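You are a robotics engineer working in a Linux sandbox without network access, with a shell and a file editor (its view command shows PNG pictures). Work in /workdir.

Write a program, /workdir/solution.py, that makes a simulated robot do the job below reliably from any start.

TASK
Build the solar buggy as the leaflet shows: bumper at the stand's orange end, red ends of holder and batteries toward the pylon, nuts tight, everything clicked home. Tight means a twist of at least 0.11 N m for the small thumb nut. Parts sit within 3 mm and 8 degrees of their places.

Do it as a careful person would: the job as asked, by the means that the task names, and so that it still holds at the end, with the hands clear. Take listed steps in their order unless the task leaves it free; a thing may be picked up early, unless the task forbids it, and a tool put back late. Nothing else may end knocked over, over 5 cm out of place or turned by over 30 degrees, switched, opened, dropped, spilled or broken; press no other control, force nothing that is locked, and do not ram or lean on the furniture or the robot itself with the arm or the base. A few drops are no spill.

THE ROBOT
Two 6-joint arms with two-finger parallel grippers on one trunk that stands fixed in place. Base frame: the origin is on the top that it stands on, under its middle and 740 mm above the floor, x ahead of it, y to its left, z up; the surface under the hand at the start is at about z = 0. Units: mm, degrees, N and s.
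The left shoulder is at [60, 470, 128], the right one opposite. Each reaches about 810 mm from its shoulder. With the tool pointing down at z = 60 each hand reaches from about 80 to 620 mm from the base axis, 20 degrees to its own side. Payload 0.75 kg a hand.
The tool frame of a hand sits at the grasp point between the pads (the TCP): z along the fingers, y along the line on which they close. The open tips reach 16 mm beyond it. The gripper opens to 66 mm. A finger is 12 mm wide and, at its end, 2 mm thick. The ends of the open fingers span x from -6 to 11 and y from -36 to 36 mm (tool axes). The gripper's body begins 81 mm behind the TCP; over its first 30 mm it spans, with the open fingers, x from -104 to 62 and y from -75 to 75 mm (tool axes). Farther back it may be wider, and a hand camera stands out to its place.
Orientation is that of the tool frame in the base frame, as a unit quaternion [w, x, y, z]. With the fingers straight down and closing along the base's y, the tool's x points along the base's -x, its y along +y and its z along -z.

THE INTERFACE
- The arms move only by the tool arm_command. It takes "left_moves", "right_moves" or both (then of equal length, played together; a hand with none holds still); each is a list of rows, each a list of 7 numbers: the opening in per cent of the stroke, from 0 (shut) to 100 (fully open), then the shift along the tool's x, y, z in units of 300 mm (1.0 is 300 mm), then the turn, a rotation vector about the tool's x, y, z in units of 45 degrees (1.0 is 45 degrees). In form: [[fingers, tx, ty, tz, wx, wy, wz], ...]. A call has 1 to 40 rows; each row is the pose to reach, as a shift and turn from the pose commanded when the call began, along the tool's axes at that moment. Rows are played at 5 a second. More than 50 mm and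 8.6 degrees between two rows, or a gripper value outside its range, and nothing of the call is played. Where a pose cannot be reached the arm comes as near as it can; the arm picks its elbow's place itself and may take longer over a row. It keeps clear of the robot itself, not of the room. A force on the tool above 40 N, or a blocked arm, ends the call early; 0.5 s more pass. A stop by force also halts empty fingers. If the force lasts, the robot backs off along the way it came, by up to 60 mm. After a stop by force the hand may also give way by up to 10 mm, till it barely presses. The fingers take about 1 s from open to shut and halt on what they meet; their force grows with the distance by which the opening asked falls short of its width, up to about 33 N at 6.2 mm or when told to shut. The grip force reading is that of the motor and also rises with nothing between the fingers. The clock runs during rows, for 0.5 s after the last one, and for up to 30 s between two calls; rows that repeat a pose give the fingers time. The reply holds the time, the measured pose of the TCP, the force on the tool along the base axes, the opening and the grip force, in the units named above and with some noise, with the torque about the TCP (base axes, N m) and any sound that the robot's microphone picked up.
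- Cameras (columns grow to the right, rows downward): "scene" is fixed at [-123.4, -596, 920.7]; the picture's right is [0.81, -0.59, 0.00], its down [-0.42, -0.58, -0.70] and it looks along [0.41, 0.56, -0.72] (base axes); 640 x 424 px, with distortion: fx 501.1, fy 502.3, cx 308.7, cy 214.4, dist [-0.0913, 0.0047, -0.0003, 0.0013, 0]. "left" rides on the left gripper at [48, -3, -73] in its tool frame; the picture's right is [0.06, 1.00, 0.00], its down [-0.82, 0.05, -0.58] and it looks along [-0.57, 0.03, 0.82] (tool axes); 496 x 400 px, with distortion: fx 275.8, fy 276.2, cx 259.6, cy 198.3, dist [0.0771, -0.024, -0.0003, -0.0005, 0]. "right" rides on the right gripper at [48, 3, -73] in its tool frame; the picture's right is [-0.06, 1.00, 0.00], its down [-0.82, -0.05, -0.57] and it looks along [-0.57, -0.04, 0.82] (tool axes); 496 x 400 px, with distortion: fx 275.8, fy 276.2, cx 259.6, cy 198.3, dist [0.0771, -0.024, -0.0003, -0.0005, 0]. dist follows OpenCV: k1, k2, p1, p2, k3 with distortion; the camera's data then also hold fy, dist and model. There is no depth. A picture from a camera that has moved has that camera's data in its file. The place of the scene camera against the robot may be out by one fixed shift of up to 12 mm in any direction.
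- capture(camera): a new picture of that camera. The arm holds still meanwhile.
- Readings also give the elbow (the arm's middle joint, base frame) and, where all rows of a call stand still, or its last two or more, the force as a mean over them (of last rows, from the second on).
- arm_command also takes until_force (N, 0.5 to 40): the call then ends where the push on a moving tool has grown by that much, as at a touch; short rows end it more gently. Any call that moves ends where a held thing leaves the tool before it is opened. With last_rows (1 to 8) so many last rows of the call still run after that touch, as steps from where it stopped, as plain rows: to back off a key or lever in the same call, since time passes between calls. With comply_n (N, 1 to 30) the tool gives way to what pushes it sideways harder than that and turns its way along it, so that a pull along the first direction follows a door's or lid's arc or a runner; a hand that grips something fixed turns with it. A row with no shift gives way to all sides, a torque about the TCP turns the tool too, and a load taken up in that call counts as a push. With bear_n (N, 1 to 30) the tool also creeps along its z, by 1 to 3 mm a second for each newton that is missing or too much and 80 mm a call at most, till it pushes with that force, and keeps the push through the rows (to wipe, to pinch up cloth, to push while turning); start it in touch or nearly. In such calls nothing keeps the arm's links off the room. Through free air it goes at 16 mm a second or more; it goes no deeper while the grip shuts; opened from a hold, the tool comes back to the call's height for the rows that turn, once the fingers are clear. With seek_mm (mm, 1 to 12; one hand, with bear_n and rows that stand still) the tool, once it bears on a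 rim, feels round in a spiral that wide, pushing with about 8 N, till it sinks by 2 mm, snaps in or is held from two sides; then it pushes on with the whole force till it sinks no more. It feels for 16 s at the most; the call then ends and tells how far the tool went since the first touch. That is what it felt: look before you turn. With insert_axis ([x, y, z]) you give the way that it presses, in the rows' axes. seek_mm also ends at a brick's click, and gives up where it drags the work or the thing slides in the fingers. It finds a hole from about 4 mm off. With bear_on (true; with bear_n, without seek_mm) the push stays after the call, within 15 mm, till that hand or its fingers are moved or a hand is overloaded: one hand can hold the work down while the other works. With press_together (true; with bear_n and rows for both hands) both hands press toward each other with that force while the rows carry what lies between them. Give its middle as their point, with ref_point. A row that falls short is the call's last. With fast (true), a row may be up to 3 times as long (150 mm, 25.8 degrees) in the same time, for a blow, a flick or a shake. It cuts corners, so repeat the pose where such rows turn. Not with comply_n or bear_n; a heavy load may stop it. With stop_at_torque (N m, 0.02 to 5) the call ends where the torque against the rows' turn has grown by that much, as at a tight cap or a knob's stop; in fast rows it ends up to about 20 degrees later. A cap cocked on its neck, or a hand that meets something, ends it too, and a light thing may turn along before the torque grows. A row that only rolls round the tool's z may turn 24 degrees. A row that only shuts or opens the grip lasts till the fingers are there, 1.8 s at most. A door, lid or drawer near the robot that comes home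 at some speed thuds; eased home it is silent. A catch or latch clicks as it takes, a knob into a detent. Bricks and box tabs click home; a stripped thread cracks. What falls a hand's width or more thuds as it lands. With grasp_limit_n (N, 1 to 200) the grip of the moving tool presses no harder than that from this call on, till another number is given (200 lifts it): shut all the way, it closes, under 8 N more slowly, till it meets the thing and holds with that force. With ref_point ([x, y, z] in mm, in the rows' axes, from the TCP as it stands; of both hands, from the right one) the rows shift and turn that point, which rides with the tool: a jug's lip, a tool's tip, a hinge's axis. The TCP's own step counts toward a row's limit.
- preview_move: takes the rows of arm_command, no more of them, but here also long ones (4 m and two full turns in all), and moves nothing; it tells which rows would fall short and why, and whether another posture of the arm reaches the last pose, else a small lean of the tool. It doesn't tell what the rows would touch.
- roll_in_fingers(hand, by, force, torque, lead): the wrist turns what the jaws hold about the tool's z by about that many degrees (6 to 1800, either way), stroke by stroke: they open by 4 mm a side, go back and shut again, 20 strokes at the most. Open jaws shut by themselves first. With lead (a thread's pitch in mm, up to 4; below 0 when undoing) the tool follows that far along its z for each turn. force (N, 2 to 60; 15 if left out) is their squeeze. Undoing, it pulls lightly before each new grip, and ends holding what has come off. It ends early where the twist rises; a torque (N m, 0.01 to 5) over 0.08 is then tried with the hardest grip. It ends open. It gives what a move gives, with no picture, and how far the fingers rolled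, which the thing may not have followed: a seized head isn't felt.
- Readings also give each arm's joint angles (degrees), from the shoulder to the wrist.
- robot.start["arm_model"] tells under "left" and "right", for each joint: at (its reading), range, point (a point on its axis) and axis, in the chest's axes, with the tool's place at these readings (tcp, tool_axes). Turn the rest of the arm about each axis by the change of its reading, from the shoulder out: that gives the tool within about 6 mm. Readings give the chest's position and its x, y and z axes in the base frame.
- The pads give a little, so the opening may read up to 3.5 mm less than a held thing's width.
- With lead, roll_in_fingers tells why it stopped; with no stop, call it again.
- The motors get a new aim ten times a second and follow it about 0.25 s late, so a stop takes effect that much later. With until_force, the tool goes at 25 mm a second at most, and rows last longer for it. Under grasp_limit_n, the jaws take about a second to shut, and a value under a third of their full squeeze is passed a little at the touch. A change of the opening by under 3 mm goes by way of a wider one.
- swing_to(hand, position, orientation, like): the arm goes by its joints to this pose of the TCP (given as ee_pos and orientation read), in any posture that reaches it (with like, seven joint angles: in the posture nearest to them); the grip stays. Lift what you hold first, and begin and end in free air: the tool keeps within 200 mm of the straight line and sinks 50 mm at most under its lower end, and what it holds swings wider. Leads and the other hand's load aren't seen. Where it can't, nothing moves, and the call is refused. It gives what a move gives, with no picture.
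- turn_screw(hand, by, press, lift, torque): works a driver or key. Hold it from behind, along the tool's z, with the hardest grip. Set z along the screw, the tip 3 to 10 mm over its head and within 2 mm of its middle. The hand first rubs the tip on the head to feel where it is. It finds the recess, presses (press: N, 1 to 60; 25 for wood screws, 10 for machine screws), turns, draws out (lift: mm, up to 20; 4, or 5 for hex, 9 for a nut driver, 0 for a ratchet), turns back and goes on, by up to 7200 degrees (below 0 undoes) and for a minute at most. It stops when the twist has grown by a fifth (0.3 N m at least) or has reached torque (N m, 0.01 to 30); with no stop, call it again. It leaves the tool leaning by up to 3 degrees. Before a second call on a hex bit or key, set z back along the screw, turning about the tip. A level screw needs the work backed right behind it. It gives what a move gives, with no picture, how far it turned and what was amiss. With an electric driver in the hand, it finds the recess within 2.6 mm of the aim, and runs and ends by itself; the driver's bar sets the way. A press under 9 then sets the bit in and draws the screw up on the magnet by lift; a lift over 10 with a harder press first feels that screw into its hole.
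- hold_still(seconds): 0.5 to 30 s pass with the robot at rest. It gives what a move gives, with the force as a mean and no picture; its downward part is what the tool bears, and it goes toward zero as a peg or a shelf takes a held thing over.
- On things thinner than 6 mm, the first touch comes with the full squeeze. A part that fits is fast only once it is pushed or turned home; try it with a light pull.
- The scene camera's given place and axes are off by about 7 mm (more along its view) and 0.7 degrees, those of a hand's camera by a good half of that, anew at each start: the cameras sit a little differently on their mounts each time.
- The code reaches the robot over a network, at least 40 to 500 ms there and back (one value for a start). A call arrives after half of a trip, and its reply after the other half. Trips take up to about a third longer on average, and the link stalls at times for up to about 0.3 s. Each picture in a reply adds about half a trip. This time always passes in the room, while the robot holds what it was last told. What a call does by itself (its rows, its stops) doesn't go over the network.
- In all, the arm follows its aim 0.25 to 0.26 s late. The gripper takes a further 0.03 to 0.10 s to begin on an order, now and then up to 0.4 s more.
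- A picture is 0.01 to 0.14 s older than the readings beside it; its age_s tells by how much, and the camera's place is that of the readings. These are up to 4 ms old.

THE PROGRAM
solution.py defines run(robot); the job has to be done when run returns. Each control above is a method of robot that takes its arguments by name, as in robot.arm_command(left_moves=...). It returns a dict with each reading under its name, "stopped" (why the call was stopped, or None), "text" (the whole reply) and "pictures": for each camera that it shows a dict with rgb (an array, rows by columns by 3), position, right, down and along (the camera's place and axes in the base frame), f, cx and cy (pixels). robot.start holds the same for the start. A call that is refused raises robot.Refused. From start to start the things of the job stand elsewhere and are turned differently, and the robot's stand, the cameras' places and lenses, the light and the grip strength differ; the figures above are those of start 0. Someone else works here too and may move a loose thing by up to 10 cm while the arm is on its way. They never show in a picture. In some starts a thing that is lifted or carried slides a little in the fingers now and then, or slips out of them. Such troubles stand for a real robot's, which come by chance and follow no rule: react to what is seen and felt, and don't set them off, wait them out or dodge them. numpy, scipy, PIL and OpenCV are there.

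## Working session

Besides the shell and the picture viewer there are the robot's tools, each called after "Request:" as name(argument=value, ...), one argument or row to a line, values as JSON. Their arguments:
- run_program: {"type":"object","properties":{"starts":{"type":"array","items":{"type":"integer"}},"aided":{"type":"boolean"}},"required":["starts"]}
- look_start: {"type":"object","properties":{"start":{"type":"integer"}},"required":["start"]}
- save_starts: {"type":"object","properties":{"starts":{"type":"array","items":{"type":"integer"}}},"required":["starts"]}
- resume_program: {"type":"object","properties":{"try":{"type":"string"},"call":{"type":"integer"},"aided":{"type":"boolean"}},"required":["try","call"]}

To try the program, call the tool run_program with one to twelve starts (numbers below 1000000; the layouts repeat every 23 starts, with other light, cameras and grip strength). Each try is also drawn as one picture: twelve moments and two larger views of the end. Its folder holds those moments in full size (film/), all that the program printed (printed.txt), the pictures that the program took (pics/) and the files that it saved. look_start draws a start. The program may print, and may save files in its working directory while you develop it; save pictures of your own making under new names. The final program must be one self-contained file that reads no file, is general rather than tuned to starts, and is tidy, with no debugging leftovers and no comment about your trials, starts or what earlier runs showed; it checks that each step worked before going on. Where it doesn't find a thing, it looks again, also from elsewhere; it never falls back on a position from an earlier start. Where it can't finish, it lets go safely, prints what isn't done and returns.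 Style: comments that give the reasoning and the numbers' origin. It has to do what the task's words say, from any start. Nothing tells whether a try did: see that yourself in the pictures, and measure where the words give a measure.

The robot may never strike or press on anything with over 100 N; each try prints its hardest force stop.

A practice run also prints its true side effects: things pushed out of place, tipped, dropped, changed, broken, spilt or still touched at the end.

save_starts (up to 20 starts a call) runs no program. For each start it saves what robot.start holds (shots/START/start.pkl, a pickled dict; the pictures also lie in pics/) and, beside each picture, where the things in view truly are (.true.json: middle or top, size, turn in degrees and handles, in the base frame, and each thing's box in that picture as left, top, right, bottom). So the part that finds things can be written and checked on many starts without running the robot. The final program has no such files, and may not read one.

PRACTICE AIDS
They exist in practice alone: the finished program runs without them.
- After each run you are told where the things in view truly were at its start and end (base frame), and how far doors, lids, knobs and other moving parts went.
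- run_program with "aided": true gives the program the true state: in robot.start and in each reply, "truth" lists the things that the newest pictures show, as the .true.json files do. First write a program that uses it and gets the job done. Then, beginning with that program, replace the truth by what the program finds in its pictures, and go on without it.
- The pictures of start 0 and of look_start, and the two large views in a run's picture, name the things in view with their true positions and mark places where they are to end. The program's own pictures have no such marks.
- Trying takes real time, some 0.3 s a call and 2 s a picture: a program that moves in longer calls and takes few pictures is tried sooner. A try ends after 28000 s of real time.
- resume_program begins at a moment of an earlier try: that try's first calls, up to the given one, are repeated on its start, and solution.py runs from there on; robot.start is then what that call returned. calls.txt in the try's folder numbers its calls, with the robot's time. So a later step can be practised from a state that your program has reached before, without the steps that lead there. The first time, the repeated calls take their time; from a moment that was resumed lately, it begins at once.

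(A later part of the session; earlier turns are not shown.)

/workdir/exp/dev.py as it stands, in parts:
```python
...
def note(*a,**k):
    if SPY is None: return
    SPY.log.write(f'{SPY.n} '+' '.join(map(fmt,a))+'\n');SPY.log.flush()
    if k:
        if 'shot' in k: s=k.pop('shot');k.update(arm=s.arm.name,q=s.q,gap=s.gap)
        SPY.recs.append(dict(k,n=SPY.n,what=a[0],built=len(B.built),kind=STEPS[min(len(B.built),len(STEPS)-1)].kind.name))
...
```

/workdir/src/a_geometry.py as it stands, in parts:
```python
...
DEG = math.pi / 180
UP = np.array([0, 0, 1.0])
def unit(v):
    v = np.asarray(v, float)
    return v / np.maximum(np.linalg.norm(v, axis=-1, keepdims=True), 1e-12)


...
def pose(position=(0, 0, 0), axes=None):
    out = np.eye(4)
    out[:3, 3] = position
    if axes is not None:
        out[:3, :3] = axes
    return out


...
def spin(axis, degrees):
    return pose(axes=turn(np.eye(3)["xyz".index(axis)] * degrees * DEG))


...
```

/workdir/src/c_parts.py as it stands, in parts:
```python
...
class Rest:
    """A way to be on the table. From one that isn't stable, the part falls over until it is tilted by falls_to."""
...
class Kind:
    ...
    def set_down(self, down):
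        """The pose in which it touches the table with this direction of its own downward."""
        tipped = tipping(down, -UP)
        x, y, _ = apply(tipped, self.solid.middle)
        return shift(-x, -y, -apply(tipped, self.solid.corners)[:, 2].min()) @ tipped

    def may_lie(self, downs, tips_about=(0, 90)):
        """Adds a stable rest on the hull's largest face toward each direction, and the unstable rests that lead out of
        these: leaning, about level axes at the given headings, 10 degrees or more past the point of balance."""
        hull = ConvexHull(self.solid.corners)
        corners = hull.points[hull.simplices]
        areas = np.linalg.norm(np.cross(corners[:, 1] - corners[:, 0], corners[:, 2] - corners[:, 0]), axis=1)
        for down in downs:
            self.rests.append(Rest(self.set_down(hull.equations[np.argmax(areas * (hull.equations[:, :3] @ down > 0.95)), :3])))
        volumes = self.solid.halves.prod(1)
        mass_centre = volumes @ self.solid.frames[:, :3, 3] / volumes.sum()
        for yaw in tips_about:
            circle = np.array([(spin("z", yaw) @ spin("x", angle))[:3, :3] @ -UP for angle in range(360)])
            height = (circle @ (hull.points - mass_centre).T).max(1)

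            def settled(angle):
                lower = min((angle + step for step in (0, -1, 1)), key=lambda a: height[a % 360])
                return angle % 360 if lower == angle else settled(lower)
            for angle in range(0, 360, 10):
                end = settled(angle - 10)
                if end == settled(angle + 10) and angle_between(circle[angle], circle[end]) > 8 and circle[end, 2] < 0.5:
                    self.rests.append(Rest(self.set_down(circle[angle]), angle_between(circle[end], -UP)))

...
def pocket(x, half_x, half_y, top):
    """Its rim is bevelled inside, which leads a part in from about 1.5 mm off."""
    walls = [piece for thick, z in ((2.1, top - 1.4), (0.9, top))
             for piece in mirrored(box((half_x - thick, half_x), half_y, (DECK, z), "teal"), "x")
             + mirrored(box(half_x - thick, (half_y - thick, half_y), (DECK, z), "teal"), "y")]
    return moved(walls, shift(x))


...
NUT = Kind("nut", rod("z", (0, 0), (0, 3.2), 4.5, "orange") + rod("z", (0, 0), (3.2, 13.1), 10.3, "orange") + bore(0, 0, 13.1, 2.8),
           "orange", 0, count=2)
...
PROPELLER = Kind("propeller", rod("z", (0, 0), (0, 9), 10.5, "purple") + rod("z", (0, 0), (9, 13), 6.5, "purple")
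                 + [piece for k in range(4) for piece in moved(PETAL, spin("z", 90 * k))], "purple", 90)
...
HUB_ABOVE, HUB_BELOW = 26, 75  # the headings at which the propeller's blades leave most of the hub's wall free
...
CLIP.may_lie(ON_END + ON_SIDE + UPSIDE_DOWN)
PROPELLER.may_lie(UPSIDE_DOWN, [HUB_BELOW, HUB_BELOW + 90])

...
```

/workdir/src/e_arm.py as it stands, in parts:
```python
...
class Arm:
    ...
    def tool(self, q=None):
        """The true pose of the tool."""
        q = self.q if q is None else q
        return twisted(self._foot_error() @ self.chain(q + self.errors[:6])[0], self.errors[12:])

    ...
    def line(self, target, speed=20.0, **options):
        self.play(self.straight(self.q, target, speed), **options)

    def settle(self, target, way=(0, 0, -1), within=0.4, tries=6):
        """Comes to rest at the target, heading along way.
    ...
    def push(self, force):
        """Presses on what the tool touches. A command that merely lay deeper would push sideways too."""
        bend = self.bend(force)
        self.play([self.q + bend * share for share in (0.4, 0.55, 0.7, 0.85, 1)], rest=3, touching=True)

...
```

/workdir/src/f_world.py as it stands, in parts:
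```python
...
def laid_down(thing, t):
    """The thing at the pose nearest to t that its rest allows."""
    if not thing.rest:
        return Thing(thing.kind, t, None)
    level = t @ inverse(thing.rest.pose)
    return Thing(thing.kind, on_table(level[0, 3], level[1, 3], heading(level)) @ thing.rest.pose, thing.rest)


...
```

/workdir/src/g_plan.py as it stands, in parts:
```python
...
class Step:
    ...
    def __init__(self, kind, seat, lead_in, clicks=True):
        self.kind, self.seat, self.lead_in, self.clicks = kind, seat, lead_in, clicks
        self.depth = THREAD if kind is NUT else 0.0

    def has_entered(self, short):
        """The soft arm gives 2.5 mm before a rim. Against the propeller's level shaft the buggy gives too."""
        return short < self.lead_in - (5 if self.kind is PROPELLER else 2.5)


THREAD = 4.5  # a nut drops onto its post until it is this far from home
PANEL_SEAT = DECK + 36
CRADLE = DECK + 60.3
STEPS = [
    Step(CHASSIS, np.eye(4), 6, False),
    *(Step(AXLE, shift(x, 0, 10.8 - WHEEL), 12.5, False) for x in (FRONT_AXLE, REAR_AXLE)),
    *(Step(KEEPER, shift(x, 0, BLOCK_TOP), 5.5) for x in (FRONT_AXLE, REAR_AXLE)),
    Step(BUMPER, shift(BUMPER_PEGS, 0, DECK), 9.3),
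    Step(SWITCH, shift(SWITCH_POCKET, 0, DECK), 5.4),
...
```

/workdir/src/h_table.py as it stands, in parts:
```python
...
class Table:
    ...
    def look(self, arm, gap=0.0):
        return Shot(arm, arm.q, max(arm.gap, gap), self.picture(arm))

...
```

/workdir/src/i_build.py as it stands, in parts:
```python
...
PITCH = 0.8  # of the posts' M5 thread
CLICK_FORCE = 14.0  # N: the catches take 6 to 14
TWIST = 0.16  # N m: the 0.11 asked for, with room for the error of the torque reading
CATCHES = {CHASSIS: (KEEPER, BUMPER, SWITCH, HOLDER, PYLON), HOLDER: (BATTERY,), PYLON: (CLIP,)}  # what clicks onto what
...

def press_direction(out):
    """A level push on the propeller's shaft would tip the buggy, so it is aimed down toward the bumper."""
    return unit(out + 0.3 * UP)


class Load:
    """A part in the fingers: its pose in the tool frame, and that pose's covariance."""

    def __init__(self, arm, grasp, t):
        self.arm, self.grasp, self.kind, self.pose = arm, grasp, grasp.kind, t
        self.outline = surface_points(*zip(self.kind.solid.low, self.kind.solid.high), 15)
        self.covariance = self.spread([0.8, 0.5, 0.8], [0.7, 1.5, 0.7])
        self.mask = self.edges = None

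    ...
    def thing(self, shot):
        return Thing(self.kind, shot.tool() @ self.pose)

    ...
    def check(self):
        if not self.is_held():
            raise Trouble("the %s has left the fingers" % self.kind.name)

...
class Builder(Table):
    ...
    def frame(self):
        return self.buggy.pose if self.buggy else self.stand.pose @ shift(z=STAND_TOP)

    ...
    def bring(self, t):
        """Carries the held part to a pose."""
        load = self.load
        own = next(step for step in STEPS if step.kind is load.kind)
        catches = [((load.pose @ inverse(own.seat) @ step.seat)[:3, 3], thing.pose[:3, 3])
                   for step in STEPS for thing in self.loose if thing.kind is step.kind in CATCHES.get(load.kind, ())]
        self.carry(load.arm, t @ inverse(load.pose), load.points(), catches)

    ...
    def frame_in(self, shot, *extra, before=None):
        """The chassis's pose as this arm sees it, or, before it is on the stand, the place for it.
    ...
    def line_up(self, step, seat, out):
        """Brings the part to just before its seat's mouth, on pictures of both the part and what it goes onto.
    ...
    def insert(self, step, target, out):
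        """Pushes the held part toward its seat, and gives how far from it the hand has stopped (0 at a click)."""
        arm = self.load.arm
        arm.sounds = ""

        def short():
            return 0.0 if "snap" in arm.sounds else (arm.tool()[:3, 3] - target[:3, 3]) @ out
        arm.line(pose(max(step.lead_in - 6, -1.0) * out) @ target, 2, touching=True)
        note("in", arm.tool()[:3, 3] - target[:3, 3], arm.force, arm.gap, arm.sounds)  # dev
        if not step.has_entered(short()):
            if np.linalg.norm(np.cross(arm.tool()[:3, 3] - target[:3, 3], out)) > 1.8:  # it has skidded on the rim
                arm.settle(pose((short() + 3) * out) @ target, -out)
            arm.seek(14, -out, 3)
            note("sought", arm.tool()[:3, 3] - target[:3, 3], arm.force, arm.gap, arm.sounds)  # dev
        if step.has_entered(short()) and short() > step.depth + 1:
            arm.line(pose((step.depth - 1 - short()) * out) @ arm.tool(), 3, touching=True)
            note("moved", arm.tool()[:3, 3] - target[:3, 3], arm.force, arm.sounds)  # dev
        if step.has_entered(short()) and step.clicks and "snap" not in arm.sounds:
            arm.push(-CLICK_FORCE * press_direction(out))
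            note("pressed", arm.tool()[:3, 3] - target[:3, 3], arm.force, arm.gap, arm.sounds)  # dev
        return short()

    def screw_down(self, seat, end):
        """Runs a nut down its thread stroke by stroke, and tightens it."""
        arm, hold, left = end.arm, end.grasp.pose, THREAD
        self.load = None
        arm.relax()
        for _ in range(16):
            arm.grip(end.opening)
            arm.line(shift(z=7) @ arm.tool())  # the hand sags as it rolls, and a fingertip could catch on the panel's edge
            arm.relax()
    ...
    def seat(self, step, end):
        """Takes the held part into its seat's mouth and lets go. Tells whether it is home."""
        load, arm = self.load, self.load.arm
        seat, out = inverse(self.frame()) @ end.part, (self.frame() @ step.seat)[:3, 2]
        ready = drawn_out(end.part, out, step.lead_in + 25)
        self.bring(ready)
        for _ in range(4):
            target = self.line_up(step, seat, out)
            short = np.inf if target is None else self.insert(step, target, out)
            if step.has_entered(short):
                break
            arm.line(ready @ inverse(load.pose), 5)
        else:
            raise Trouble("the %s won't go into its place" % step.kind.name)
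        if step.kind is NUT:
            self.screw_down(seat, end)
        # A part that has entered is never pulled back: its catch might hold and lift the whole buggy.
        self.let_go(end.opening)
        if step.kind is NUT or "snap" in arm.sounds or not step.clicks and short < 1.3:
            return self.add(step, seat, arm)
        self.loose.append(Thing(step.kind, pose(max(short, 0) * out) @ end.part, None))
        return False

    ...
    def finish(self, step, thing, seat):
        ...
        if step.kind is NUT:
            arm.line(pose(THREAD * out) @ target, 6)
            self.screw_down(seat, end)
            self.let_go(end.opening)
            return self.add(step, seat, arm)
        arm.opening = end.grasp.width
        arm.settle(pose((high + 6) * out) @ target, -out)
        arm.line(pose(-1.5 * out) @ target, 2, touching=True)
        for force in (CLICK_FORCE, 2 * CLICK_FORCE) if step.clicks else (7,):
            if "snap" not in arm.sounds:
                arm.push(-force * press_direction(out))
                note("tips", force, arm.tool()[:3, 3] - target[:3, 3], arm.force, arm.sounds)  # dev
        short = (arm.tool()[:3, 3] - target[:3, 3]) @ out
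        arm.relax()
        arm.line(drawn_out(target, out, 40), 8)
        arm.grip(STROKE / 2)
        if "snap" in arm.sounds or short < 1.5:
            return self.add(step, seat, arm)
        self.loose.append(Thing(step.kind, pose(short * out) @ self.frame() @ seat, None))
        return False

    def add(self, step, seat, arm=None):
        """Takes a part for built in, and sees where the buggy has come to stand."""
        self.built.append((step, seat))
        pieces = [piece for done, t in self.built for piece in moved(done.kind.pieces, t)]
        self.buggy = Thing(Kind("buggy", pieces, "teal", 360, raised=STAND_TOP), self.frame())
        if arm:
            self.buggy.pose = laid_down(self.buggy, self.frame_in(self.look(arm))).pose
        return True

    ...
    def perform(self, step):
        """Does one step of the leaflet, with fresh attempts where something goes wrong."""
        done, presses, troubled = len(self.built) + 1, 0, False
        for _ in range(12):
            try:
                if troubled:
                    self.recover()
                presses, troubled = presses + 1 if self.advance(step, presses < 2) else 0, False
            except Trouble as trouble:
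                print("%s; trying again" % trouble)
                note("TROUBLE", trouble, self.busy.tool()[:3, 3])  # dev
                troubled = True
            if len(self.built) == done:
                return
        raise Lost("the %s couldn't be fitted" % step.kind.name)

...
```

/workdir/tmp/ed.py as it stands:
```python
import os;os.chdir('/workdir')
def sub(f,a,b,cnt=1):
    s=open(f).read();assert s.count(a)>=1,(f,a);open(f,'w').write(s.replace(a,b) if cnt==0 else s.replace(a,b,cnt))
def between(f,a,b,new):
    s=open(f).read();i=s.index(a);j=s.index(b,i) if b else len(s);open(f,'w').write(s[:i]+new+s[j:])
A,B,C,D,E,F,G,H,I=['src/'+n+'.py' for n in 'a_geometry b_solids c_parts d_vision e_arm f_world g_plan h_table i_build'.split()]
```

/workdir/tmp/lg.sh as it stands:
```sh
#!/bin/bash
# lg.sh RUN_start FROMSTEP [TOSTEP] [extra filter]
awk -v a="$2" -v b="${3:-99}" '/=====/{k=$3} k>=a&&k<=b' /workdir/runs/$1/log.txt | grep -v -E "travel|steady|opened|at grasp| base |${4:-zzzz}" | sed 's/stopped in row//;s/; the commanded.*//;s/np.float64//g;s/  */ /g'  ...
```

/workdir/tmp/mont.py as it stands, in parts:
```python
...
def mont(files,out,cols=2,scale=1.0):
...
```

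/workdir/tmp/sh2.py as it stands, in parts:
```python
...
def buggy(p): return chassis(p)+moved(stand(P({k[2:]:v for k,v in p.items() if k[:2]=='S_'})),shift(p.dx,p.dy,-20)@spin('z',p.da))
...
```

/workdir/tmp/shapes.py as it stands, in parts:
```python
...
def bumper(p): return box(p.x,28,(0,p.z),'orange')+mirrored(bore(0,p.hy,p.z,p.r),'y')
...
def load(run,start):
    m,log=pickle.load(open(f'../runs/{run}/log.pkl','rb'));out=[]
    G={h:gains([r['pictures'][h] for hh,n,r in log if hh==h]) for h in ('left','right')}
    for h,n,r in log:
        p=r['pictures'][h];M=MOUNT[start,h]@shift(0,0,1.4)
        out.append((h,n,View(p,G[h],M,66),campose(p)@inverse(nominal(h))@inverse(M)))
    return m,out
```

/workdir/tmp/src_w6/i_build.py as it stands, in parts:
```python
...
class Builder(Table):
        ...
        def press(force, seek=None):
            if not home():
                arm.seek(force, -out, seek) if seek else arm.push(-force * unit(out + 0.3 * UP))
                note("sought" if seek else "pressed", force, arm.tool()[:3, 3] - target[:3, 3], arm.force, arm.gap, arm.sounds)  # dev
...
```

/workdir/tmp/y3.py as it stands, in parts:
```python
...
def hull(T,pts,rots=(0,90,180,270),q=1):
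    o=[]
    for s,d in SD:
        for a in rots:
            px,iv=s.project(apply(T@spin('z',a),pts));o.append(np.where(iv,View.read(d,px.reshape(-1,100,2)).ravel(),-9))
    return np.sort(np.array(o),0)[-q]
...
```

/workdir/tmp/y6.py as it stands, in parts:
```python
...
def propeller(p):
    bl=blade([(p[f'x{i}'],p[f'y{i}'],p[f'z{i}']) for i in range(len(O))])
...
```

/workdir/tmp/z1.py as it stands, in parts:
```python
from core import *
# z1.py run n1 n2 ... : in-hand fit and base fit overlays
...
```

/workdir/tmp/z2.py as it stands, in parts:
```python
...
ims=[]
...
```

Request:
resume_program(
  try="030_start28",
  call=1058,
)

```text
start 28: the program ran to its end; ended at 3871 s after 667 calls; force stops 0; side effects: none; picture: runs/032_start28/film.png
truly, at the start (base frame, mm): buggy chassis middle [471.0, 47.0, 28.0], turned -85.0 degrees; wheel axle middle [235.0, 3.0, 22.0], turned 150.0 degrees; wheel axle middle [142.0, 148.0, 22.0], turned -158.0 degrees; panel spacer middle [267.0, -322.0, 18.0], turned 59.0 degrees; panel spacer middle [240.0, -230.0, 18.0], turned 174.0 degrees; roof panel middle [485.0, -138.0, 14.0], turned -90.0 degrees; buggy motor middle [389.0, -258.0, 8.0], turned 177.0 degrees; axle keeper middle [503.0, 423.0, 5.0], turned 35.0 degrees; axle keeper middle [291.0, 335.0, 5.0], turned -40.0 degrees; bumper middle [385.0, 276.0, 7.0], turned -105.0 degrees; twin cell holder middle [492.0, 230.0, 9.0], turned -103.0 degrees; solar battery middle [369.0, 212.0, 7.0], turned -152.0 degrees; solar battery middle [273.0, 246.0, 7.0], turned 74.0 degrees; switch block middle [349.0, -147.0, 9.0], turned 99.0 degrees; small thumb nut middle [378.0, -194.0, 7.0], turned -135.0 degrees; small thumb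 nut middle [280.0, -243.0, 7.0], turned -86.0 degrees
truly, at the end (base frame, mm): buggy chassis middle [335.0, 40.0, 48.0], turned -90.0 degrees; wheel axle middle [335.0, -47.0, 31.0], turned -90.0 degrees; wheel axle middle [335.0, 136.0, 31.0], turned -90.0 degrees; panel spacer middle [335.0, 0.0, 42.0], turned 70.0 degrees; roof panel middle [335.0, 42.0, 62.0], turned -90.0 degrees; axle keeper middle [336.0, -46.0, 44.0], turned 90.0 degrees; axle keeper middle [335.0, 136.0, 44.0], turned 91.0 degrees; bumper middle [335.0, -68.0, 31.0], turned -90.0 degrees; twin cell holder middle [335.0, 42.0, 33.0], turned -91.0 degrees; solar battery middle [320.0, 42.0, 34.0], turned -90.0 degrees; small thumb nut middle [335.0, 0.0, 70.0], turned 69.0 degrees; small thumb nut middle [335.0, 84.0, 70.0], turned -174.0 degrees; motor pylon middle [335.0, 108.0, 58.0], turned -90.0 degrees; saddle clip middle [425.0, 132.0, 6.0], turned 50.0 degrees; pusher propeller middle [265.0, 87.0, 7.0], turned -69.0 degrees; blue scoop middle [344.0, 426.0, 26.0], turned -90.0 degrees
the buggy can't be made out; trying again
the propeller isn't where it was; trying again
the propeller isn't where it was; trying again
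the propeller isn't where it was; trying again
stopped in row 4 (left hand): the held thing left the tool; the commanded pose is now the measured one; trying again
stopped in row 6 (left hand): the held thing left the tool; the commanded pose is now the measured one; trying again
```

Request:
resume_program(
  try="030_start14",
  call=785,
)

```text
start 14: the program ran to its end; ended at 2058 s after 142 calls; force stops 0; side effects: none; picture: runs/033_start14/film.png
truly, at the start (base frame, mm): buggy chassis middle [405.0, 40.0, 28.0], turned -90.0 degrees; wheel axle middle [138.0, -17.0, 22.0], turned 35.0 degrees; wheel axle middle [386.0, 227.0, 22.0], turned 151.0 degrees; panel spacer middle [192.0, 188.0, 18.0], turned -161.0 degrees; panel spacer middle [236.0, -205.0, 18.0], turned 136.0 degrees; roof panel middle [450.0, -155.0, 14.0], turned -86.0 degrees; buggy motor middle [239.0, -141.0, 8.0], turned -178.0 degrees; axle keeper middle [162.0, 129.0, 5.0], turned -177.0 degrees; axle keeper middle [279.0, 231.0, 5.0], turned 87.0 degrees; bumper middle [358.0, 337.0, 7.0], turned -150.0 degrees; twin cell holder middle [540.0, 317.0, 9.0], turned 121.0 degrees; solar battery middle [427.0, 376.0, 11.0], turned -175.0 degrees; solar battery middle [166.0, 306.0, 7.0], turned 71.0 degrees; switch block middle [82.0, -246.0, 9.0], turned 46.0 degrees; small thumb nut middle [217.0, -44.0, 7.0], turned -100.0 degrees; small thumb nut middle [224.0, -85.0, 7.0], turned -113.0 degrees
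truly, at the end (base frame, mm): buggy chassis middle [285.0, 40.0, 48.0], turned -90.0 degrees; wheel axle middle [286.0, -46.0, 31.0], turned 90.0 degrees; wheel axle middle [285.0, 136.0, 31.0], turned -90.0 degrees; panel spacer middle [286.0, 83.0, 42.0], turned 89.0 degrees; roof panel middle [285.0, 42.0, 62.0], turned -90.0 degrees; buggy motor middle [286.0, 111.0, 92.0], turned 180.0 degrees; axle keeper middle [285.0, -46.0, 43.0], turned 90.0 degrees; axle keeper middle [285.0, 136.0, 43.0], turned 90.0 degrees; bumper middle [285.0, -68.0, 31.0], turned 90.0 degrees; twin cell holder middle [285.0, 42.0, 33.0], turned -90.0 degrees; solar battery middle [270.0, 41.0, 34.0], turned -90.0 degrees; switch block middle [285.0, -21.0, 33.0], turned 90.0 degrees; small thumb nut middle [285.0, 84.0, 70.0], turned -52.0 degrees; small thumb nut middle [285.0, 0.0, 70.0], turned 122.0 degrees; motor pylon middle [285.0, 108.0, 58.0], turned -90.0 degrees; saddle clip middle [285.0, 108.0, 94.0], turned 90.0 degrees
```

```bash
cd /workdir; for d in runs/03[23]_*; do echo $d; grep -E "PROBE|axes|seek|SOUGHT|push|TROUB|Error|off |plan|in hand|base" $d/log.txt | sed 's/  */ /g' | cut -c1-110; done
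```

```text
runs/032_start28
1058 plan propeller right 0.00 11.12 [ 503.85 -265.74] [170. 0.] 33 33 [0. 0.] [-3.24 -1.58 24.4 ]
1071 in hand [0.66 0.66 0.66 0.5 0.64] 161 [0.33 0. 0.18] [ 0.35 0.16 -3.46]
1078 plan propeller left seat 1.28 [170.05 1.02] [336.15 123.9 ] 33 33 [ 0. 90.] [ 1.58 -3.24 24.4 ]
1091 in hand [0.72 0.67 0.67 0.53 0.37] 167 [ 1.24 -0.08 0.11] [ 0.41 0.18 -4.96]
1093 base 0.61 566 [-0.47 -0.27 0.95] [ 0.49 0.11 -0.13]
1097 base 0.59 446 [-0.37 -0.13 1.42] [ 0.7 0.03 -0.09]
1097 off [ 0.04 10.97 -0.36] [-0.03 0.03 0.06]
1097 axes [-1. 0. 0.] tool x [-1. 0. 0.09]
1099 PROBE [-0.13 0.06] -> [-0.21 -0.81] short 2.43 F 2.21 
1103 PROBE [ 1.06 -0.14] -> [-0.9 0.45] short 4.09 F 5.41 
1111 PROBE [-1.68 -0.81] -> [-3.11 0.09] short 4.22 F 10.12 
1115 PROBE [0.42 1.1 ] -> [-0.95 1.47] short 3.95 F 9.32 
1121 PROBE [-0.02 -1.55] -> [-0.9 -0.7] short 4.15 F 8.52 
1129 PROBE [0.86 0.03] -> [0.75 0.89] short 4.02 F 8.42 
1134 PROBE [-1.19 -1.7 ] -> [-2.39 -1.96] short 4.00 F 10.62 
1141 PROBE [ 1.56 -1.3 ] -> [-0.11 -2.17] short 4.14 F 9.42 
1144 PROBE [-1.47 0.99] -> [-0.78 -0.26] short 2.33 F 3.21 
1149 PROBE [2.34 0.02] -> [ 1.27 -0.16] short 3.83 F 9.02 
1153 PROBE [-2.6 -0.17] -> [-4.46 -0.99] short 3.90 F 9.12 
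1158 PROBE [0.1 2.19] -> [-1. 2.55] short 3.98 F 9.42 
1165 PROBE [ 0.56 -2.48] -> [-0.78 -2.51] short 4.02 F 10.22 
1167 base 0.54 590 [-0.88 -0.01 1.17] [ 0.52 0.23 -0.09]
1169 base 0.60 228 [ 0.85 -0.03 0.65] [ 0.31 -0.16 -0.21]
1171 base 0.10 322 [1.73 0.71 3.69] [ 0.64 -0.65 0.26]
1171 TROUBLE the buggy can't be made out [379.91 168.23 97.48]
1190 plan propeller left seat 1.24 [416.59 199.07] [336.15 123.9 ] 33 33 [ 0. 90.] [-3.24 -1.58 24.4 ]
1203 in hand [0.72 0.72 0.72 0.52 0.61] 173 [ 0.15 -0.03 0.1 ] [-0.3 0.19 -3.6 ]
1205 base 0.59 568 [ 1.09 -0.7 0.6 ] [ 0.63 0.26 -0.32]
1209 base 0.56 448 [ 1.05 -0.54 0.87] [ 0.53 0.17 -0.3 ]
1209 off [-0.4 10.49 -0.17] [ 0.03 -0.07 0.06]
1209 axes [-1. 0. 0.] tool x [-0.99 0. 0.12]
1212 PROBE [ 0.21 -0.1 ] -> [-0.21 0.74] short 1.56 F 2.52 
1220 PROBE [1.45 0.19] -> [0.84 0.39] short 2.01 F 2.31 
1223 PROBE [-1.13 -0.09] -> [-1.75 0.4 ] short 2.35 F 3.51 
1226 PROBE [-0.2 1.44] -> [0.21 1.77] short 2.32 F 3.12 
1230 PROBE [-0.39 -1.19] -> [-0.16 -1.41] short 1.70 F 2.81 
1235 PROBE [0.99 1.27] -> [1.27 1.14] short 1.21 F 2.61 
1242 PROBE [-1.7 -1.73] -> [-1.9 -0.68] short 1.40 F 3.02 
1249 PROBE [ 1.09 -1.24] -> [ 1.54 -0.18] short 1.86 F 3.31 
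1257 PROBE [-1.42 -0.35] -> [-1.88 2.1 ] short 2.11 F 3.62 
1263 PROBE [ 2.23 -0.13] -> [2.17 0.44] short 1.62 F 3.12 
1271 PROBE [-3.24 0.89] -> [-3.38 -1.31] short 2.04 F 2.51 
1275 PROBE [0.38 2.57] -> [0.03 3.12] short 2.05 F 3.11 
1282 PROBE [-0.22 -2.45] -> [-0.18 -3.06] short 1.90 F 2.71 
1284 base 0.58 555 [ 1.08 -0.41 0.51] [ 0.27 0.2 -0.26]
1286 base 0.64 233 [ 2.55 -0.3 0.11] [ 0.29 -0.59 -0.43]
1288 base 0.49 336 [ 2.09 -0.73 0.03] [-0.06 0.19 -0.48]
1290 base 0.59 589 [ 1.47 -0.34 0.1 ] [ 0.15 -0.02 -0.25]
1310 before seek [-2.1 2.56] 1.31
1314 SOUGHT [-2.43 3.1 ] -2.80 7.99 
1315 push 6 [-2.61 0.31] -1.94 
1316 push 8 [-2.54 -0.49] -1.95 
1317 push 10 [-2.53 -2.08] -1.93 
1318 push 12 [-2.82 -2.36] -1.91 
1319 push 14 [-2.68 -3.73] -1.87 
1324 TROUBLE the propeller isn't where it was [339.48 179.06 115.39]
1341 plan propeller left 0.00 32.27 [206.96 216.76] [174.53 84.53] 33 33 [50. 50.] [ 2.28 8.49 -10.58]
1351 in hand [0.54 0.67 0.72 0.21 0.3 ] 152 [-0.62 0.38 0.63] [ 5.44 -0.79 1.65]
1378 plan propeller left seat 1.23 [194.96 89.13] [336.15 123.9 ] 33 33 [ 0. 90.] [ 3.24 1.58 24.4 ]
1390 in hand [0.7 0.7 0.7 0.62 0.46] 175 [-0.49 0.08 0.3 ] [-0.13 0.32 -2.46]
1392 base 0.58 579 [ 1.17 -0.39 0.68] [ 0.46 0.33 -0.32]
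1395 base 0.55 452 [1.8 0.21 0.96] [ 0.41 0.07 -0.29]
1395 off [-0.25 11.18 0.09] [-0.35 0.13 0.22]
1395 axes [-1. 0. 0.] tool x [-0.99 -0.01 0.14]
1399 PROBE [0.01 0.17] -> [-0.38 -1.32] short 1.98 F 3.41 
1403 PROBE [ 1.42 -0.08] -> [ 0.86 -0.67] short 2.21 F 2.91 
1410 PROBE [-1.13 -0.1 ] -> [-1.57 -0.04] short 1.69 F 3.01 
1414 PROBE [0.18 1.55] -> [-0.68 0.07] short 1.63 F 1.61 
1422 PROBE [-0.23 -1.02] -> [-0.49 -1.31] short 1.84 F 2.61 
1427 PROBE [1.18 1.24] -> [1.56 1.34] short 1.83 F 2.61 
1435 PROBE [-1.41 -1.34] -> [-2.22 -2.16] short 1.14 F 2.31 
1441 PROBE [ 1.32 -0.91] -> [ 1.37 -1.22] short 2.01 F 2.41 
1446 PROBE [-1.16 1.46] -> [-1.64 0.25] short 1.90 F 1.81 
1452 PROBE [ 2.65 -0.16] -> [ 1.99 -0.08] short 2.07 F 2.02 
1457 PROBE [-2.15 0.33] -> [-2.34 -0.62] short 2.33 F 2.61 
1461 PROBE [-0.13 2.43] -> [0.07 2.24] short 2.29 F 3.01 
1467 PROBE [-0.02 -2.24] -> [ 0.4 -2.27] short 1.90 F 3.01 
1469 base 0.55 605 [1.35 0.02 0.94] [ 0.37 0.25 -0.3 ]
1471 base 0.64 231 [2.96 0.59 0.34] [ 0.36 -0.65 -0.46]
1473 base 0.48 338 [ 2.59 0.12 -0.36] [ 0.37 0.27 -0.4 ]
1475 base 0.57 575 [ 1.53 -0.14 0.18] [ 0.25 0.01 -0.27]
1485 before seek [-1.3 1.39] 1.41
1491 SOUGHT [-1.85 1.92] -1.31 8.51 
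1492 push 6 [-1.61 1.82] -1.26 
1493 push 8 [-1.17 1.91] -1.34 
1494 push 10 [-1.21 1.95] -1.42 
1495 push 12 [-1.17 1.93] -1.54 
1496 push 14 [-1.04 1.92] -1.56 
1501 TROUBLE the propeller isn't where it was [338.94 178.85 118.58]
1518 plan propeller left 170.02 29.46 [338.72 271.02] [110.87 119.28] 33 33 [ 0. 10.] [ 0.93 3.48 -13. ]
1528 in hand [0.63 0.6 0.61 0.47 0.46] 161 [ 0.57 0.29 -0.01] [-0.45 -1.39 6.15]
1535 plan propeller left 0.00 29.12 [110.52 117.77] [174.53 84.53] 33 33 [42. 50.] [ -8.49 2.28 -10.58]
1538 TROUBLE the propeller isn't where it was [ 66.19 115.22 68.62]
1560 plan propeller left 0.00 32.08 [108.7 119.11] [174.53 84.53] 33 33 [50. 50.] [ 2.28 8.49 -10.58]
1570 in hand [0.5 0.51 0.51 0.19 0.37] 148 [-1.24 -0.17 0.33] [ 2.42 -0.28 -0.17]
1597 plan propeller left seat 1.23 [196.17 88.34] [336.15 123.9 ] 33 33 [ 0. 90.] [-3.24 -1.58 24.4 ]
1608 in hand [0.7 0.7 0.7 0.54 0.69] 174 [-0.29 0.08 0.17] [-0.14 0.35 -2.8 ]
1609 TROUBLE stopped in row 4 (left hand): the held thing left the tool; the commanded pose is now the measure
1626 plan propeller left seat 1.23 [198.3 100.9] [336.15 123.9 ] 33 33 [ 0. 90.] [ 1.58 -3.24 24.4 ]
1638 in hand [0.71 0.72 0.72 0.6 0.44] 174 [-0.31 0.06 0.09] [-0.28 0.35 -2.74]
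1640 base 0.58 583 [1.86 0.06 0.91] [ 0.56 0.15 -0.31]
1645 base 0.55 640 [1.42 0.08 0.81] [ 0.47 0.19 -0.25]
1645 off [ 0.4 10.04 -0.08] [ 0.13 -0.18 0.21]
1645 axes [-1. 0. 0.] tool x [-0.99 -0.02 0.13]
1651 PROBE [-0.13 -0.58] -> [0.28 0.73] short 1.79 F 3.11 
1656 PROBE [1.24 0.41] -> [ 0.84 -3.39] short 2.44 F 2.10 
1660 PROBE [-1.54 -0.12] -> [-0.95 -0.03] short 1.67 F 2.41 
1665 PROBE [-0.4 1.02] -> [0.28 1.63] short 2.56 F 2.51 
1671 PROBE [ 0.13 -0.89] -> [-0.05 -1.78] short 2.14 F 2.31 
1678 PROBE [1.48 1.14] -> [1.8 2.36] short 1.90 F 2.82 
1686 PROBE [-0.88 -1.58] -> [-1.5 -1.24] short 1.77 F 2.71 
1692 PROBE [ 0.76 -1.3 ] -> [ 0.85 -4.08] short 2.24 F 1.61 
1698 PROBE [-1.51 1.63] -> [-1.42 -1.14] short 2.09 F 2.21 
1706 PROBE [2.82 0.18] -> [2.78 0.29] short 1.72 F 2.92 
1709 PROBE [-2.62 0.03] -> [-1.88 -0.31] short 2.25 F 2.81 
1713 PROBE [0.17 2.7 ] -> [-0.69 2.69] short 1.83 F 1.11 
1718 PROBE [-0.15 -2.69] -> [ 0.18 -3.28] short 2.39 F 3.31 
1720 base 0.55 583 [1.17 0.05 0.82] [ 0.42 0.17 -0.27]
1722 base 0.65 241 [1.92 0.28 0.76] [ 0.41 -0.35 -0.37]
1723 TROUBLE stopped in row 6 (left hand): the held thing left the tool; the commanded pose is now the measure
runs/033_start14
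785 plan propeller right 0.00 12.00 [ 361.31 -331.82] [130. 80.] 33 33 [0. 0.] [ 1.58 -3.24 24.4 ]
798 in hand [0.71 0.7 0.7 0.56 0.54] 169 [-0.83 0. -0.07] [ 0.31 -0.11 -3.72]
805 plan propeller left seat 1.65 [128.25 80.44] [286.74 123.53] 33 33 [ 0. 90.] [ 1.58 -3.24 24.4 ]
817 in hand [0.68 0.67 0.67 0.49 0.31] 165 [-0.12 0.03 -0.07] [ 0.33 0.28 -3.68]
821 base 0.61 549 [0.41 0.34 2.61] [ 0.44 -0.25 -0.08]
827 base 0.58 637 [0.81 0.46 2.64] [ 0.57 -0.4 -0.11]
827 off [ 0.15 10.02 0.09] [-0.1 -0.15 0.1 ]
827 axes [-1. 0.01 0. ] tool x [-0.99 0. 0.11]
830 PROBE [ 0.36 -0.15] -> [-2.34 0.31] short 4.00 F 12.36 
835 PROBE [1.54 0.22] -> [ 0.08 -0.58] short 4.23 F 16.34 
838 PROBE [-1.61 -0.2 ] -> [-3.54 -1.83] short 4.30 F 12.17 
843 PROBE [0.44 1.08] -> [-0.28 2.13] short 4.22 F 12.06 
848 PROBE [ 0.09 -1.72] -> [-0.02 -0.76] short 1.72 F 2.27 
852 PROBE [1.36 1.72] -> [-0.59 0.64] short 4.25 F 12.16 
855 PROBE [-1.28 -0.91] -> [-2.31 -1.6 ] short 4.54 F 10.76 
862 PROBE [ 1.12 -1.2 ] -> [ 0.36 -0.44] short 4.09 F 14.94 
865 PROBE [-1.18 1.5 ] -> [-2.14 1.54] short 4.31 F 11.85 
871 PROBE [2.38 0.38] -> [ 2.09 -0.25] short 4.49 F 9.56 
878 PROBE [-2.43 -0.22] -> [-4.53 -1.29] short 4.44 F 10.66 
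883 PROBE [0.03 2.6 ] -> [-0.82 -0.52] short 1.76 F 1.38 
889 PROBE [-0.03 -2.8 ] -> [-1.37 -2.16] short 4.40 F 10.78 
891 base 0.57 595 [0.71 0.79 2.82] [ 0.71 -0.34 -0.01]
893 base 0.76 178 [0.38 0.68 2.94] [ 0.75 -0.34 0.12]
895 base 0.57 303 [0.56 0.04 2.1 ] [-0.25 -0.41 -0.06]
897 base 0.59 553 [1.11 0.54 2.51] [ 0.19 -0.28 0. ]
905 before seek [0.1 1.61] 4.46
908 SOUGHT [0.19 3.15] 3.24 6.49 
913 base 0.63 428 [0.74 0.64 2.69] [ 0.74 -0.27 -0.04]
926 base 0.57 536 [1.2 0.41 2.08] [ 0.58 -0.21 -0.05]
```

```bash
cd /workdir; awk '$1>=1165 && $1<=1192' runs/032_start28/log.txt | sed 's/  */ /g' | cut -c1-150; head -3 runs/032_start28/calls.txt | cut -c1-100; grep -E "^ *11(6[5-9]|7[0-9]) " runs/032_start28/calls.txt | cut -c1-60; cd tmp; S=0.8 python3 z2.py 032_start28 1167 1169 1171 1174 1180 1205
```

```text
1165 PROBE [ 0.56 -2.48] -> [-0.78 -2.51] short 4.02 F 10.22 
1167 steady
1167 base 0.54 590 [-0.88 -0.01 1.17] [ 0.52 0.23 -0.09]
1169 aside
1169 base 0.60 228 [ 0.85 -0.03 0.65] [ 0.31 -0.16 -0.21]
1170 ! pop, pop, pop 
1171 aside
1171 base 0.10 322 [1.73 0.71 3.69] [ 0.64 -0.65 0.26]
1171 TROUBLE the buggy can't be made out [379.91 168.23 97.48]
1172 travel 1 -0.10
1174 travel 1 -0.10
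1176 travel 1 -0.10
1178 travel 1 -0.10
1180 candidate [411.6 201.11 18. ] [(np.float64(0.81), 0, np.float64(417.0), np.float64(199.0), np.float64(7.0)), (np.float64(0.88), 0, np.float64(417
1180 candidate [411.6 201.11 18. ] [(np.float64(0.46), 178, np.float64(417.0), np.float64(199.0), np.float64(5.0)), (np.float64(0.44), 170, np.float64
1180 travel 3 -0.10
1184 travel 1 -0.10
1186 travel 1 -0.10
1188 travel 1 -0.10
1190 candidate [411.53 199.19 18. ] [(np.float64(0.73), 0, np.float64(417.0), np.float64(199.0), np.float64(7.0)), (np.float64(0.8), 0, np.float64(417
1190 candidate [411.53 199.19 18. ] [(np.float64(0.33), 175, np.float64(417.0), np.float64(200.0), np.float64(6.0)), (np.float64(0.36), 170, np.float6
1190 search propeller 0.82 (array([417., 199., 6.]), 0, True)
1190 plan propeller left seat 1.24 [416.59 199.07] [336.15 123.9 ] 33 33 [ 0. 90.] [-3.24 -1.58 24.4 ]
1190 travel 1 -0.10
1 1.1 s hold_still
2 3.9 s arm_command
3 5.0 s hold_still
1165 2498.1 s arm_command
1166 2500.3 s arm_command
1167 2500.4 s capture
1168 2503.1 s arm_command
1169 2503.2 s capture
1170 2506.6 s arm_command
1171 2506.7 s capture
1172 2509.4 s arm_command
1173 2514.5 s arm_command
1174 2514.5 s capture
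1175 2517.8 s arm_command
1176 2517.9 s capture
1177 2522.2 s arm_command
1178 2522.2 s capture
1179 2525.1 s arm_command
```

View /workdir/tmp/m.png

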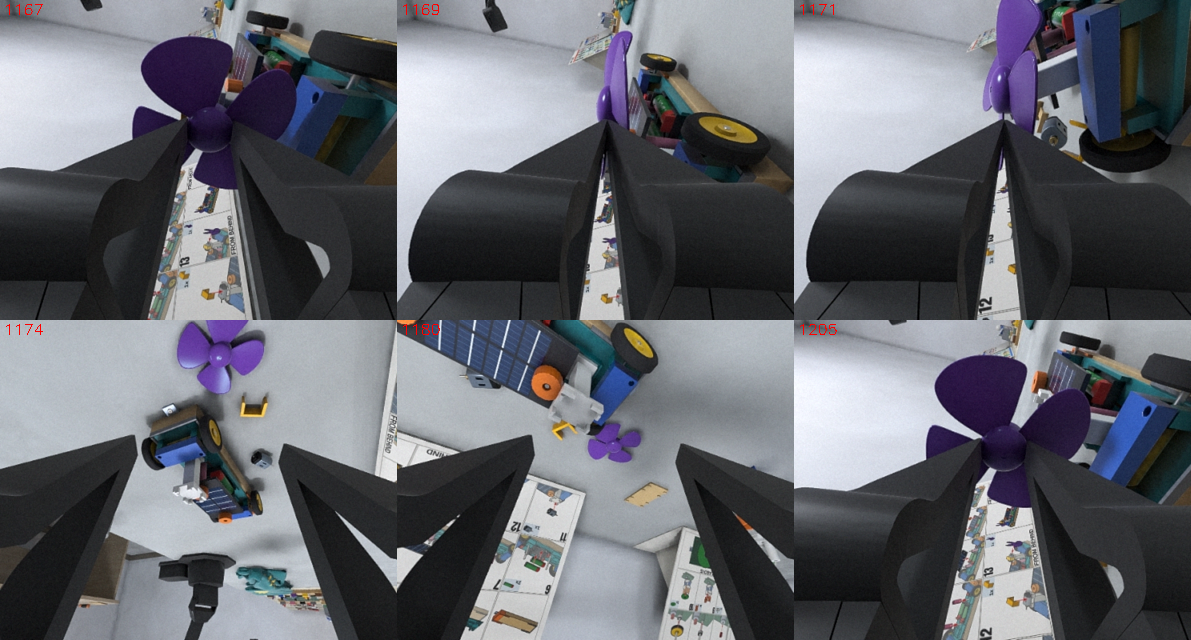

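```bash
cd /workdir/tmp; python3 - <<'E'
from ed import *
sub(C,'def may_lie(self, downs, tips_about=(0, 90)):','def may_lie(self, downs, tips_about=(0, 90), within=18):')
sub(C,'''            self.rests.append(Rest(self.set_down(hull.equations[np.argmax(areas * (hull.equations[:, :3] @ down > 0.95)), :3])))
''','''            facing = hull.equations[:, :3] @ down > math.cos(within * DEG)
            self.rests.append(Rest(self.set_down(hull.equations[np.argmax(areas * facing), :3])))
''')
sub(C,'[HUB_BELOW, HUB_BELOW + 90])','[HUB_BELOW, HUB_BELOW + 90], within=2)')
between(G,'''        self.depth = THREAD if''','''THREAD = 4.5''','''        self.depth = THREAD if kind is NUT else 0.0
        # N: the catches take 6 to 14. On the propeller's level shaft, about 20 lever the pylon out of its pocket.
        self.forces = (11, 14, 17) if kind is PROPELLER else (14, 28) if clicks else (7,)

    def has_entered(self, short):
        """The soft arm gives 2.5 mm before a rim."""
        return short < self.lead_in - 2.5


''')
sub(I,'''CLICK_FORCE = 14.0  # N: the catches take 6 to 14
''','''# Offsets at which the propeller's hole is offered to the shaft: the middle twice, then a spiral out to 1.8 mm.
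TRIES = [np.zeros(3)] * 2 + [0.5 * math.sqrt(k) * spin("z", 137.5 * k)[:3, 0] for k in range(1, 14)]
''')
sub(I,'arm.push(-CLICK_FORCE * press_direction(out))','arm.push(-step.forces[0] * out)')
sub(I,'''        for force in (CLICK_FORCE, 2 * CLICK_FORCE) if step.clicks else (7,):
            if "snap" not in arm.sounds:
                arm.push(-force * press_direction(out))
                note("tips", force, arm.tool()[:3, 3] - target[:3, 3], arm.force, arm.sounds)  # dev
''','''        press(arm, step.forces, out)
        note("tips", arm.tool()[:3, 3] - target[:3, 3], arm.force, arm.sounds)  # dev
''')
between(I,'def press_direction','class Load','''def press(arm, forces, out):
    """Pushes ever harder until a catch clicks. A level push would tip the buggy, so it is aimed down toward the bumper."""
    for force in forces:
        if "snap" not in arm.sounds:
            arm.push(-force * unit(out + 0.3 * UP))
            note("press", force, arm.force, arm.sounds)  # dev


''')
sub(I,'''        if step.has_entered(short()) and step.clicks and "snap" not in arm.sounds:
            arm.push(-step.forces[0] * out)
''','''        if step.has_entered(short()) and step.clicks:
            press(arm, step.forces[:1], out)
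''')
sub(I,'''    def screw_down(self''','''    def push_on_shaft(self, step, target, out):
        """Like insert, for the propeller. Its hole catches the shaft only within 0.8 mm, and the level hand strays by as much.

        Feeling round under load would lever the pylon out, so it is offered again and again with a light touch."""
        arm = self.load.arm
        arm.sounds = ""
        for offset in TRIES:
            aim = pose(target[:3, :3] @ offset) @ target
            arm.settle(pose((step.lead_in + 2.5) * out) @ aim, -out)
            self.load.check()
            arm.line(pose(out) @ aim, 2, touching=True)
            note("peck", offset[:2], arm.tool()[:3, 3] - target[:3, 3], arm.force @ out, arm.sounds)  # dev
            if (arm.tool()[:3, 3] - target[:3, 3]) @ out < 2.5:  # against the shaft's tip, the hand stays 3 to 5 mm short
                press(arm, step.forces, out)
            if "snap" in arm.sounds:
                return 0.0
            arm.line(pose((step.lead_in + 2.5) * out) @ aim, 3)
        return np.inf

    def screw_down(self''')
sub(I,'''        self.bring(ready)
        for _ in range(4):
            target = self.line_up(step, seat, out)
            short = np.inf if target is None else self.insert(step, target, out)
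''','''        insert = self.push_on_shaft if step.kind is PROPELLER else self.insert
        self.bring(ready)
        for _ in range(4):
            target = self.line_up(step, seat, out)
            short = np.inf if target is None else insert(step, target, out)
''')
sub(I,'for _ in range(12):\n            try:','for _ in range(25):\n            try:')
sub(I,'''                   for step in STEPS for thing in self.loose if thing.kind is step.kind in CATCHES.get(load.kind, ())]''','''                   for step in STEPS if step.kind in CATCHES.get(load.kind, ()) for thing in self.loose if thing.kind is step.kind]''')
sub(I,'''        if arm:
            self.buggy.pose = laid_down(self.buggy, self.frame_in(self.look(arm))).pose''','''        if arm:
            self.buggy.pose = laid_down(self.buggy, self.frame_in(self.look(arm), before=self.frame())).pose''')
E
cd /workdir; awk '$1>=880 && $1<=945' runs/030_start4/log.txt | grep -v -E "travel|candidate" | sed 's/np.float64//g;s/  */ /g' | cut -c1-140;  echo; tmp/lg.sh 030_start11 15 16 candidate | cut -c1-140
```

```text
884 base 0.53 1031 [-0.38 -0.33 1.13] [ 0.78 -0.06 -0.44]
884 nut -0.47 0.86 [-0.6 0.56 0.62] [-0.41 0.54 9.67] []
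888 ! stopped in row 3 (right hand): the torque grew by the amount asked; the commanded pose is now the measured one
888 stroke True -120.29 20.00 [-1.61 -0.35 3.31]
890 ! stopped in row 6 (right hand): the torque grew by the amount asked; the commanded pose is now the measured one
890 tighten True 11.10 [0.8 2.5 0.3]
892 opened [ 0.44 -0.1 -0.3 ] 32.60
894 base 0.60 1011 [-0.28 0.44 1.09] [ 0.43 -0.07 0.08]
894 ===== 15 pylon t 1881 real 1558
894 plan pylon left seat 1.31 [130.54 -38.39] [343.73 8.92] 40 40 [0. 0.] [ 3.6 0. 62. ]
897 hover 0.05 0.00 135 [ 1.71 -2.16 -1.31]
897 TROUBLE the pylon isn't where it was [134.16 -34.1 115.76]
915 search pylon 0.50 (array([155., -87., 33.]), 0, True)
915 plan pylon right seat 1.46 [154.94 -87.16] [343.73 8.92] 40 40 [0. 0.] [-3.6 0. 62. ]
917 hover 0.56 0.24 142 [ 0.01 -0.27 0.4 ]
919 hover 0.49 0.16 154 [0.12 0.24 0.24]
919 TROUBLE the pylon isn't where it was [158.5 -88.63 88.22]
936 search pylon 0.63 (array([155., -87., 33.]), 0, True)
936 plan pylon right seat 1.46 [154.9 -87.39] [343.73 8.92] 40 40 [0. 0.] [-3.6 0. 62. ]
938 hover 0.52 0.21 142 [-0.31 0.28 0.95]
938 TROUBLE the pylon isn't where it was [157.27 -89.11 117.1 ]

738 ===== 15 pylon t 1787 real 1553
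738 plan pylon left seat 0.98 [189.22 39.5 ] [339.41 57.14] 40 40 [0. 0.] [ 3.6 0. 62. ]
740 hover 0.04 0.00 125 [ 1.85 0.44 -0.16]
740 TROUBLE the pylon isn't where it was [192.89 39.41 124.65]
758 search pylon 0.77 (array([260., -70., 13.]), 84, True)
758 plan pylon right drag 40.22 [247.67 -39.19] [247.67 -89.19] 3.80 12 [46. 46.] [10.12 2.71 78.39]
760 hover 0.70 0.56 199 [-0.63 0.6 0.44]
762 hover 0.71 0.38 164 [-0.08 -0.39 0.56]
766 dragged [-1.06 -1.86 -7.67] [ 4.1 3.8 -4.5]
785 search pylon 0.71 (array([260., -70., 13.]), 84, True)
785 plan pylon right drag 40.99 [247.61 -38.57] [247.61 -88.57] 3.80 12 [46. 46.] [10.12 2.71 78.39]
787 hover 0.69 0.57 196 [-0.81 0.66 0.56]
789 hover 0.73 0.47 166 [-0.36 -0.52 0.74]
794 dragged [-0.71 -1.19 -7.62] [ 3.5 3.6 -3.7]
813 search pylon 0.70 (array([260., -67., 13.]), 84, True)
813 Traceback (most recent call last):
 File "solution.py", line 2678, in run
 b.perform(step);save(len(b.built))
 ~~~~~~~~~^^^^^^
 File "solution.py", line 2560, in perform
 presses, troubled = presses + 1 if self.advance(step, presses < 2) else 0, False
 ~~~~~~~~~~~~^^^^^^^^^^^^^^^^^^^
 File "solution.py", line 2545, in advance
 thing, move = self.plan(step)
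 ~~~~~~~~~^^^^^^
 File "solution.py", line 2233, in plan
 raise Lost("there is no way to bring the %s to its place" % step.kind.name)
<run_path>.Lost: there is no way to bring the pylon to its place
```

```bash
cd /workdir/tmp; export OMP_NUM_THREADS=1 OPENBLAS_NUM_THREADS=1; PAD=50 SZ=400 python3 z1.py 030_start4 917 919 938; cp m.png m1.png; PAD=90 SZ=400 python3 z1.py 030_start11 740 760 787; python3 -c "
import cv2;from mont import mont
mont([cv2.imread('m1.png'),cv2.imread('m.png')],'m.png',1)"
```

```text
(no output)
```

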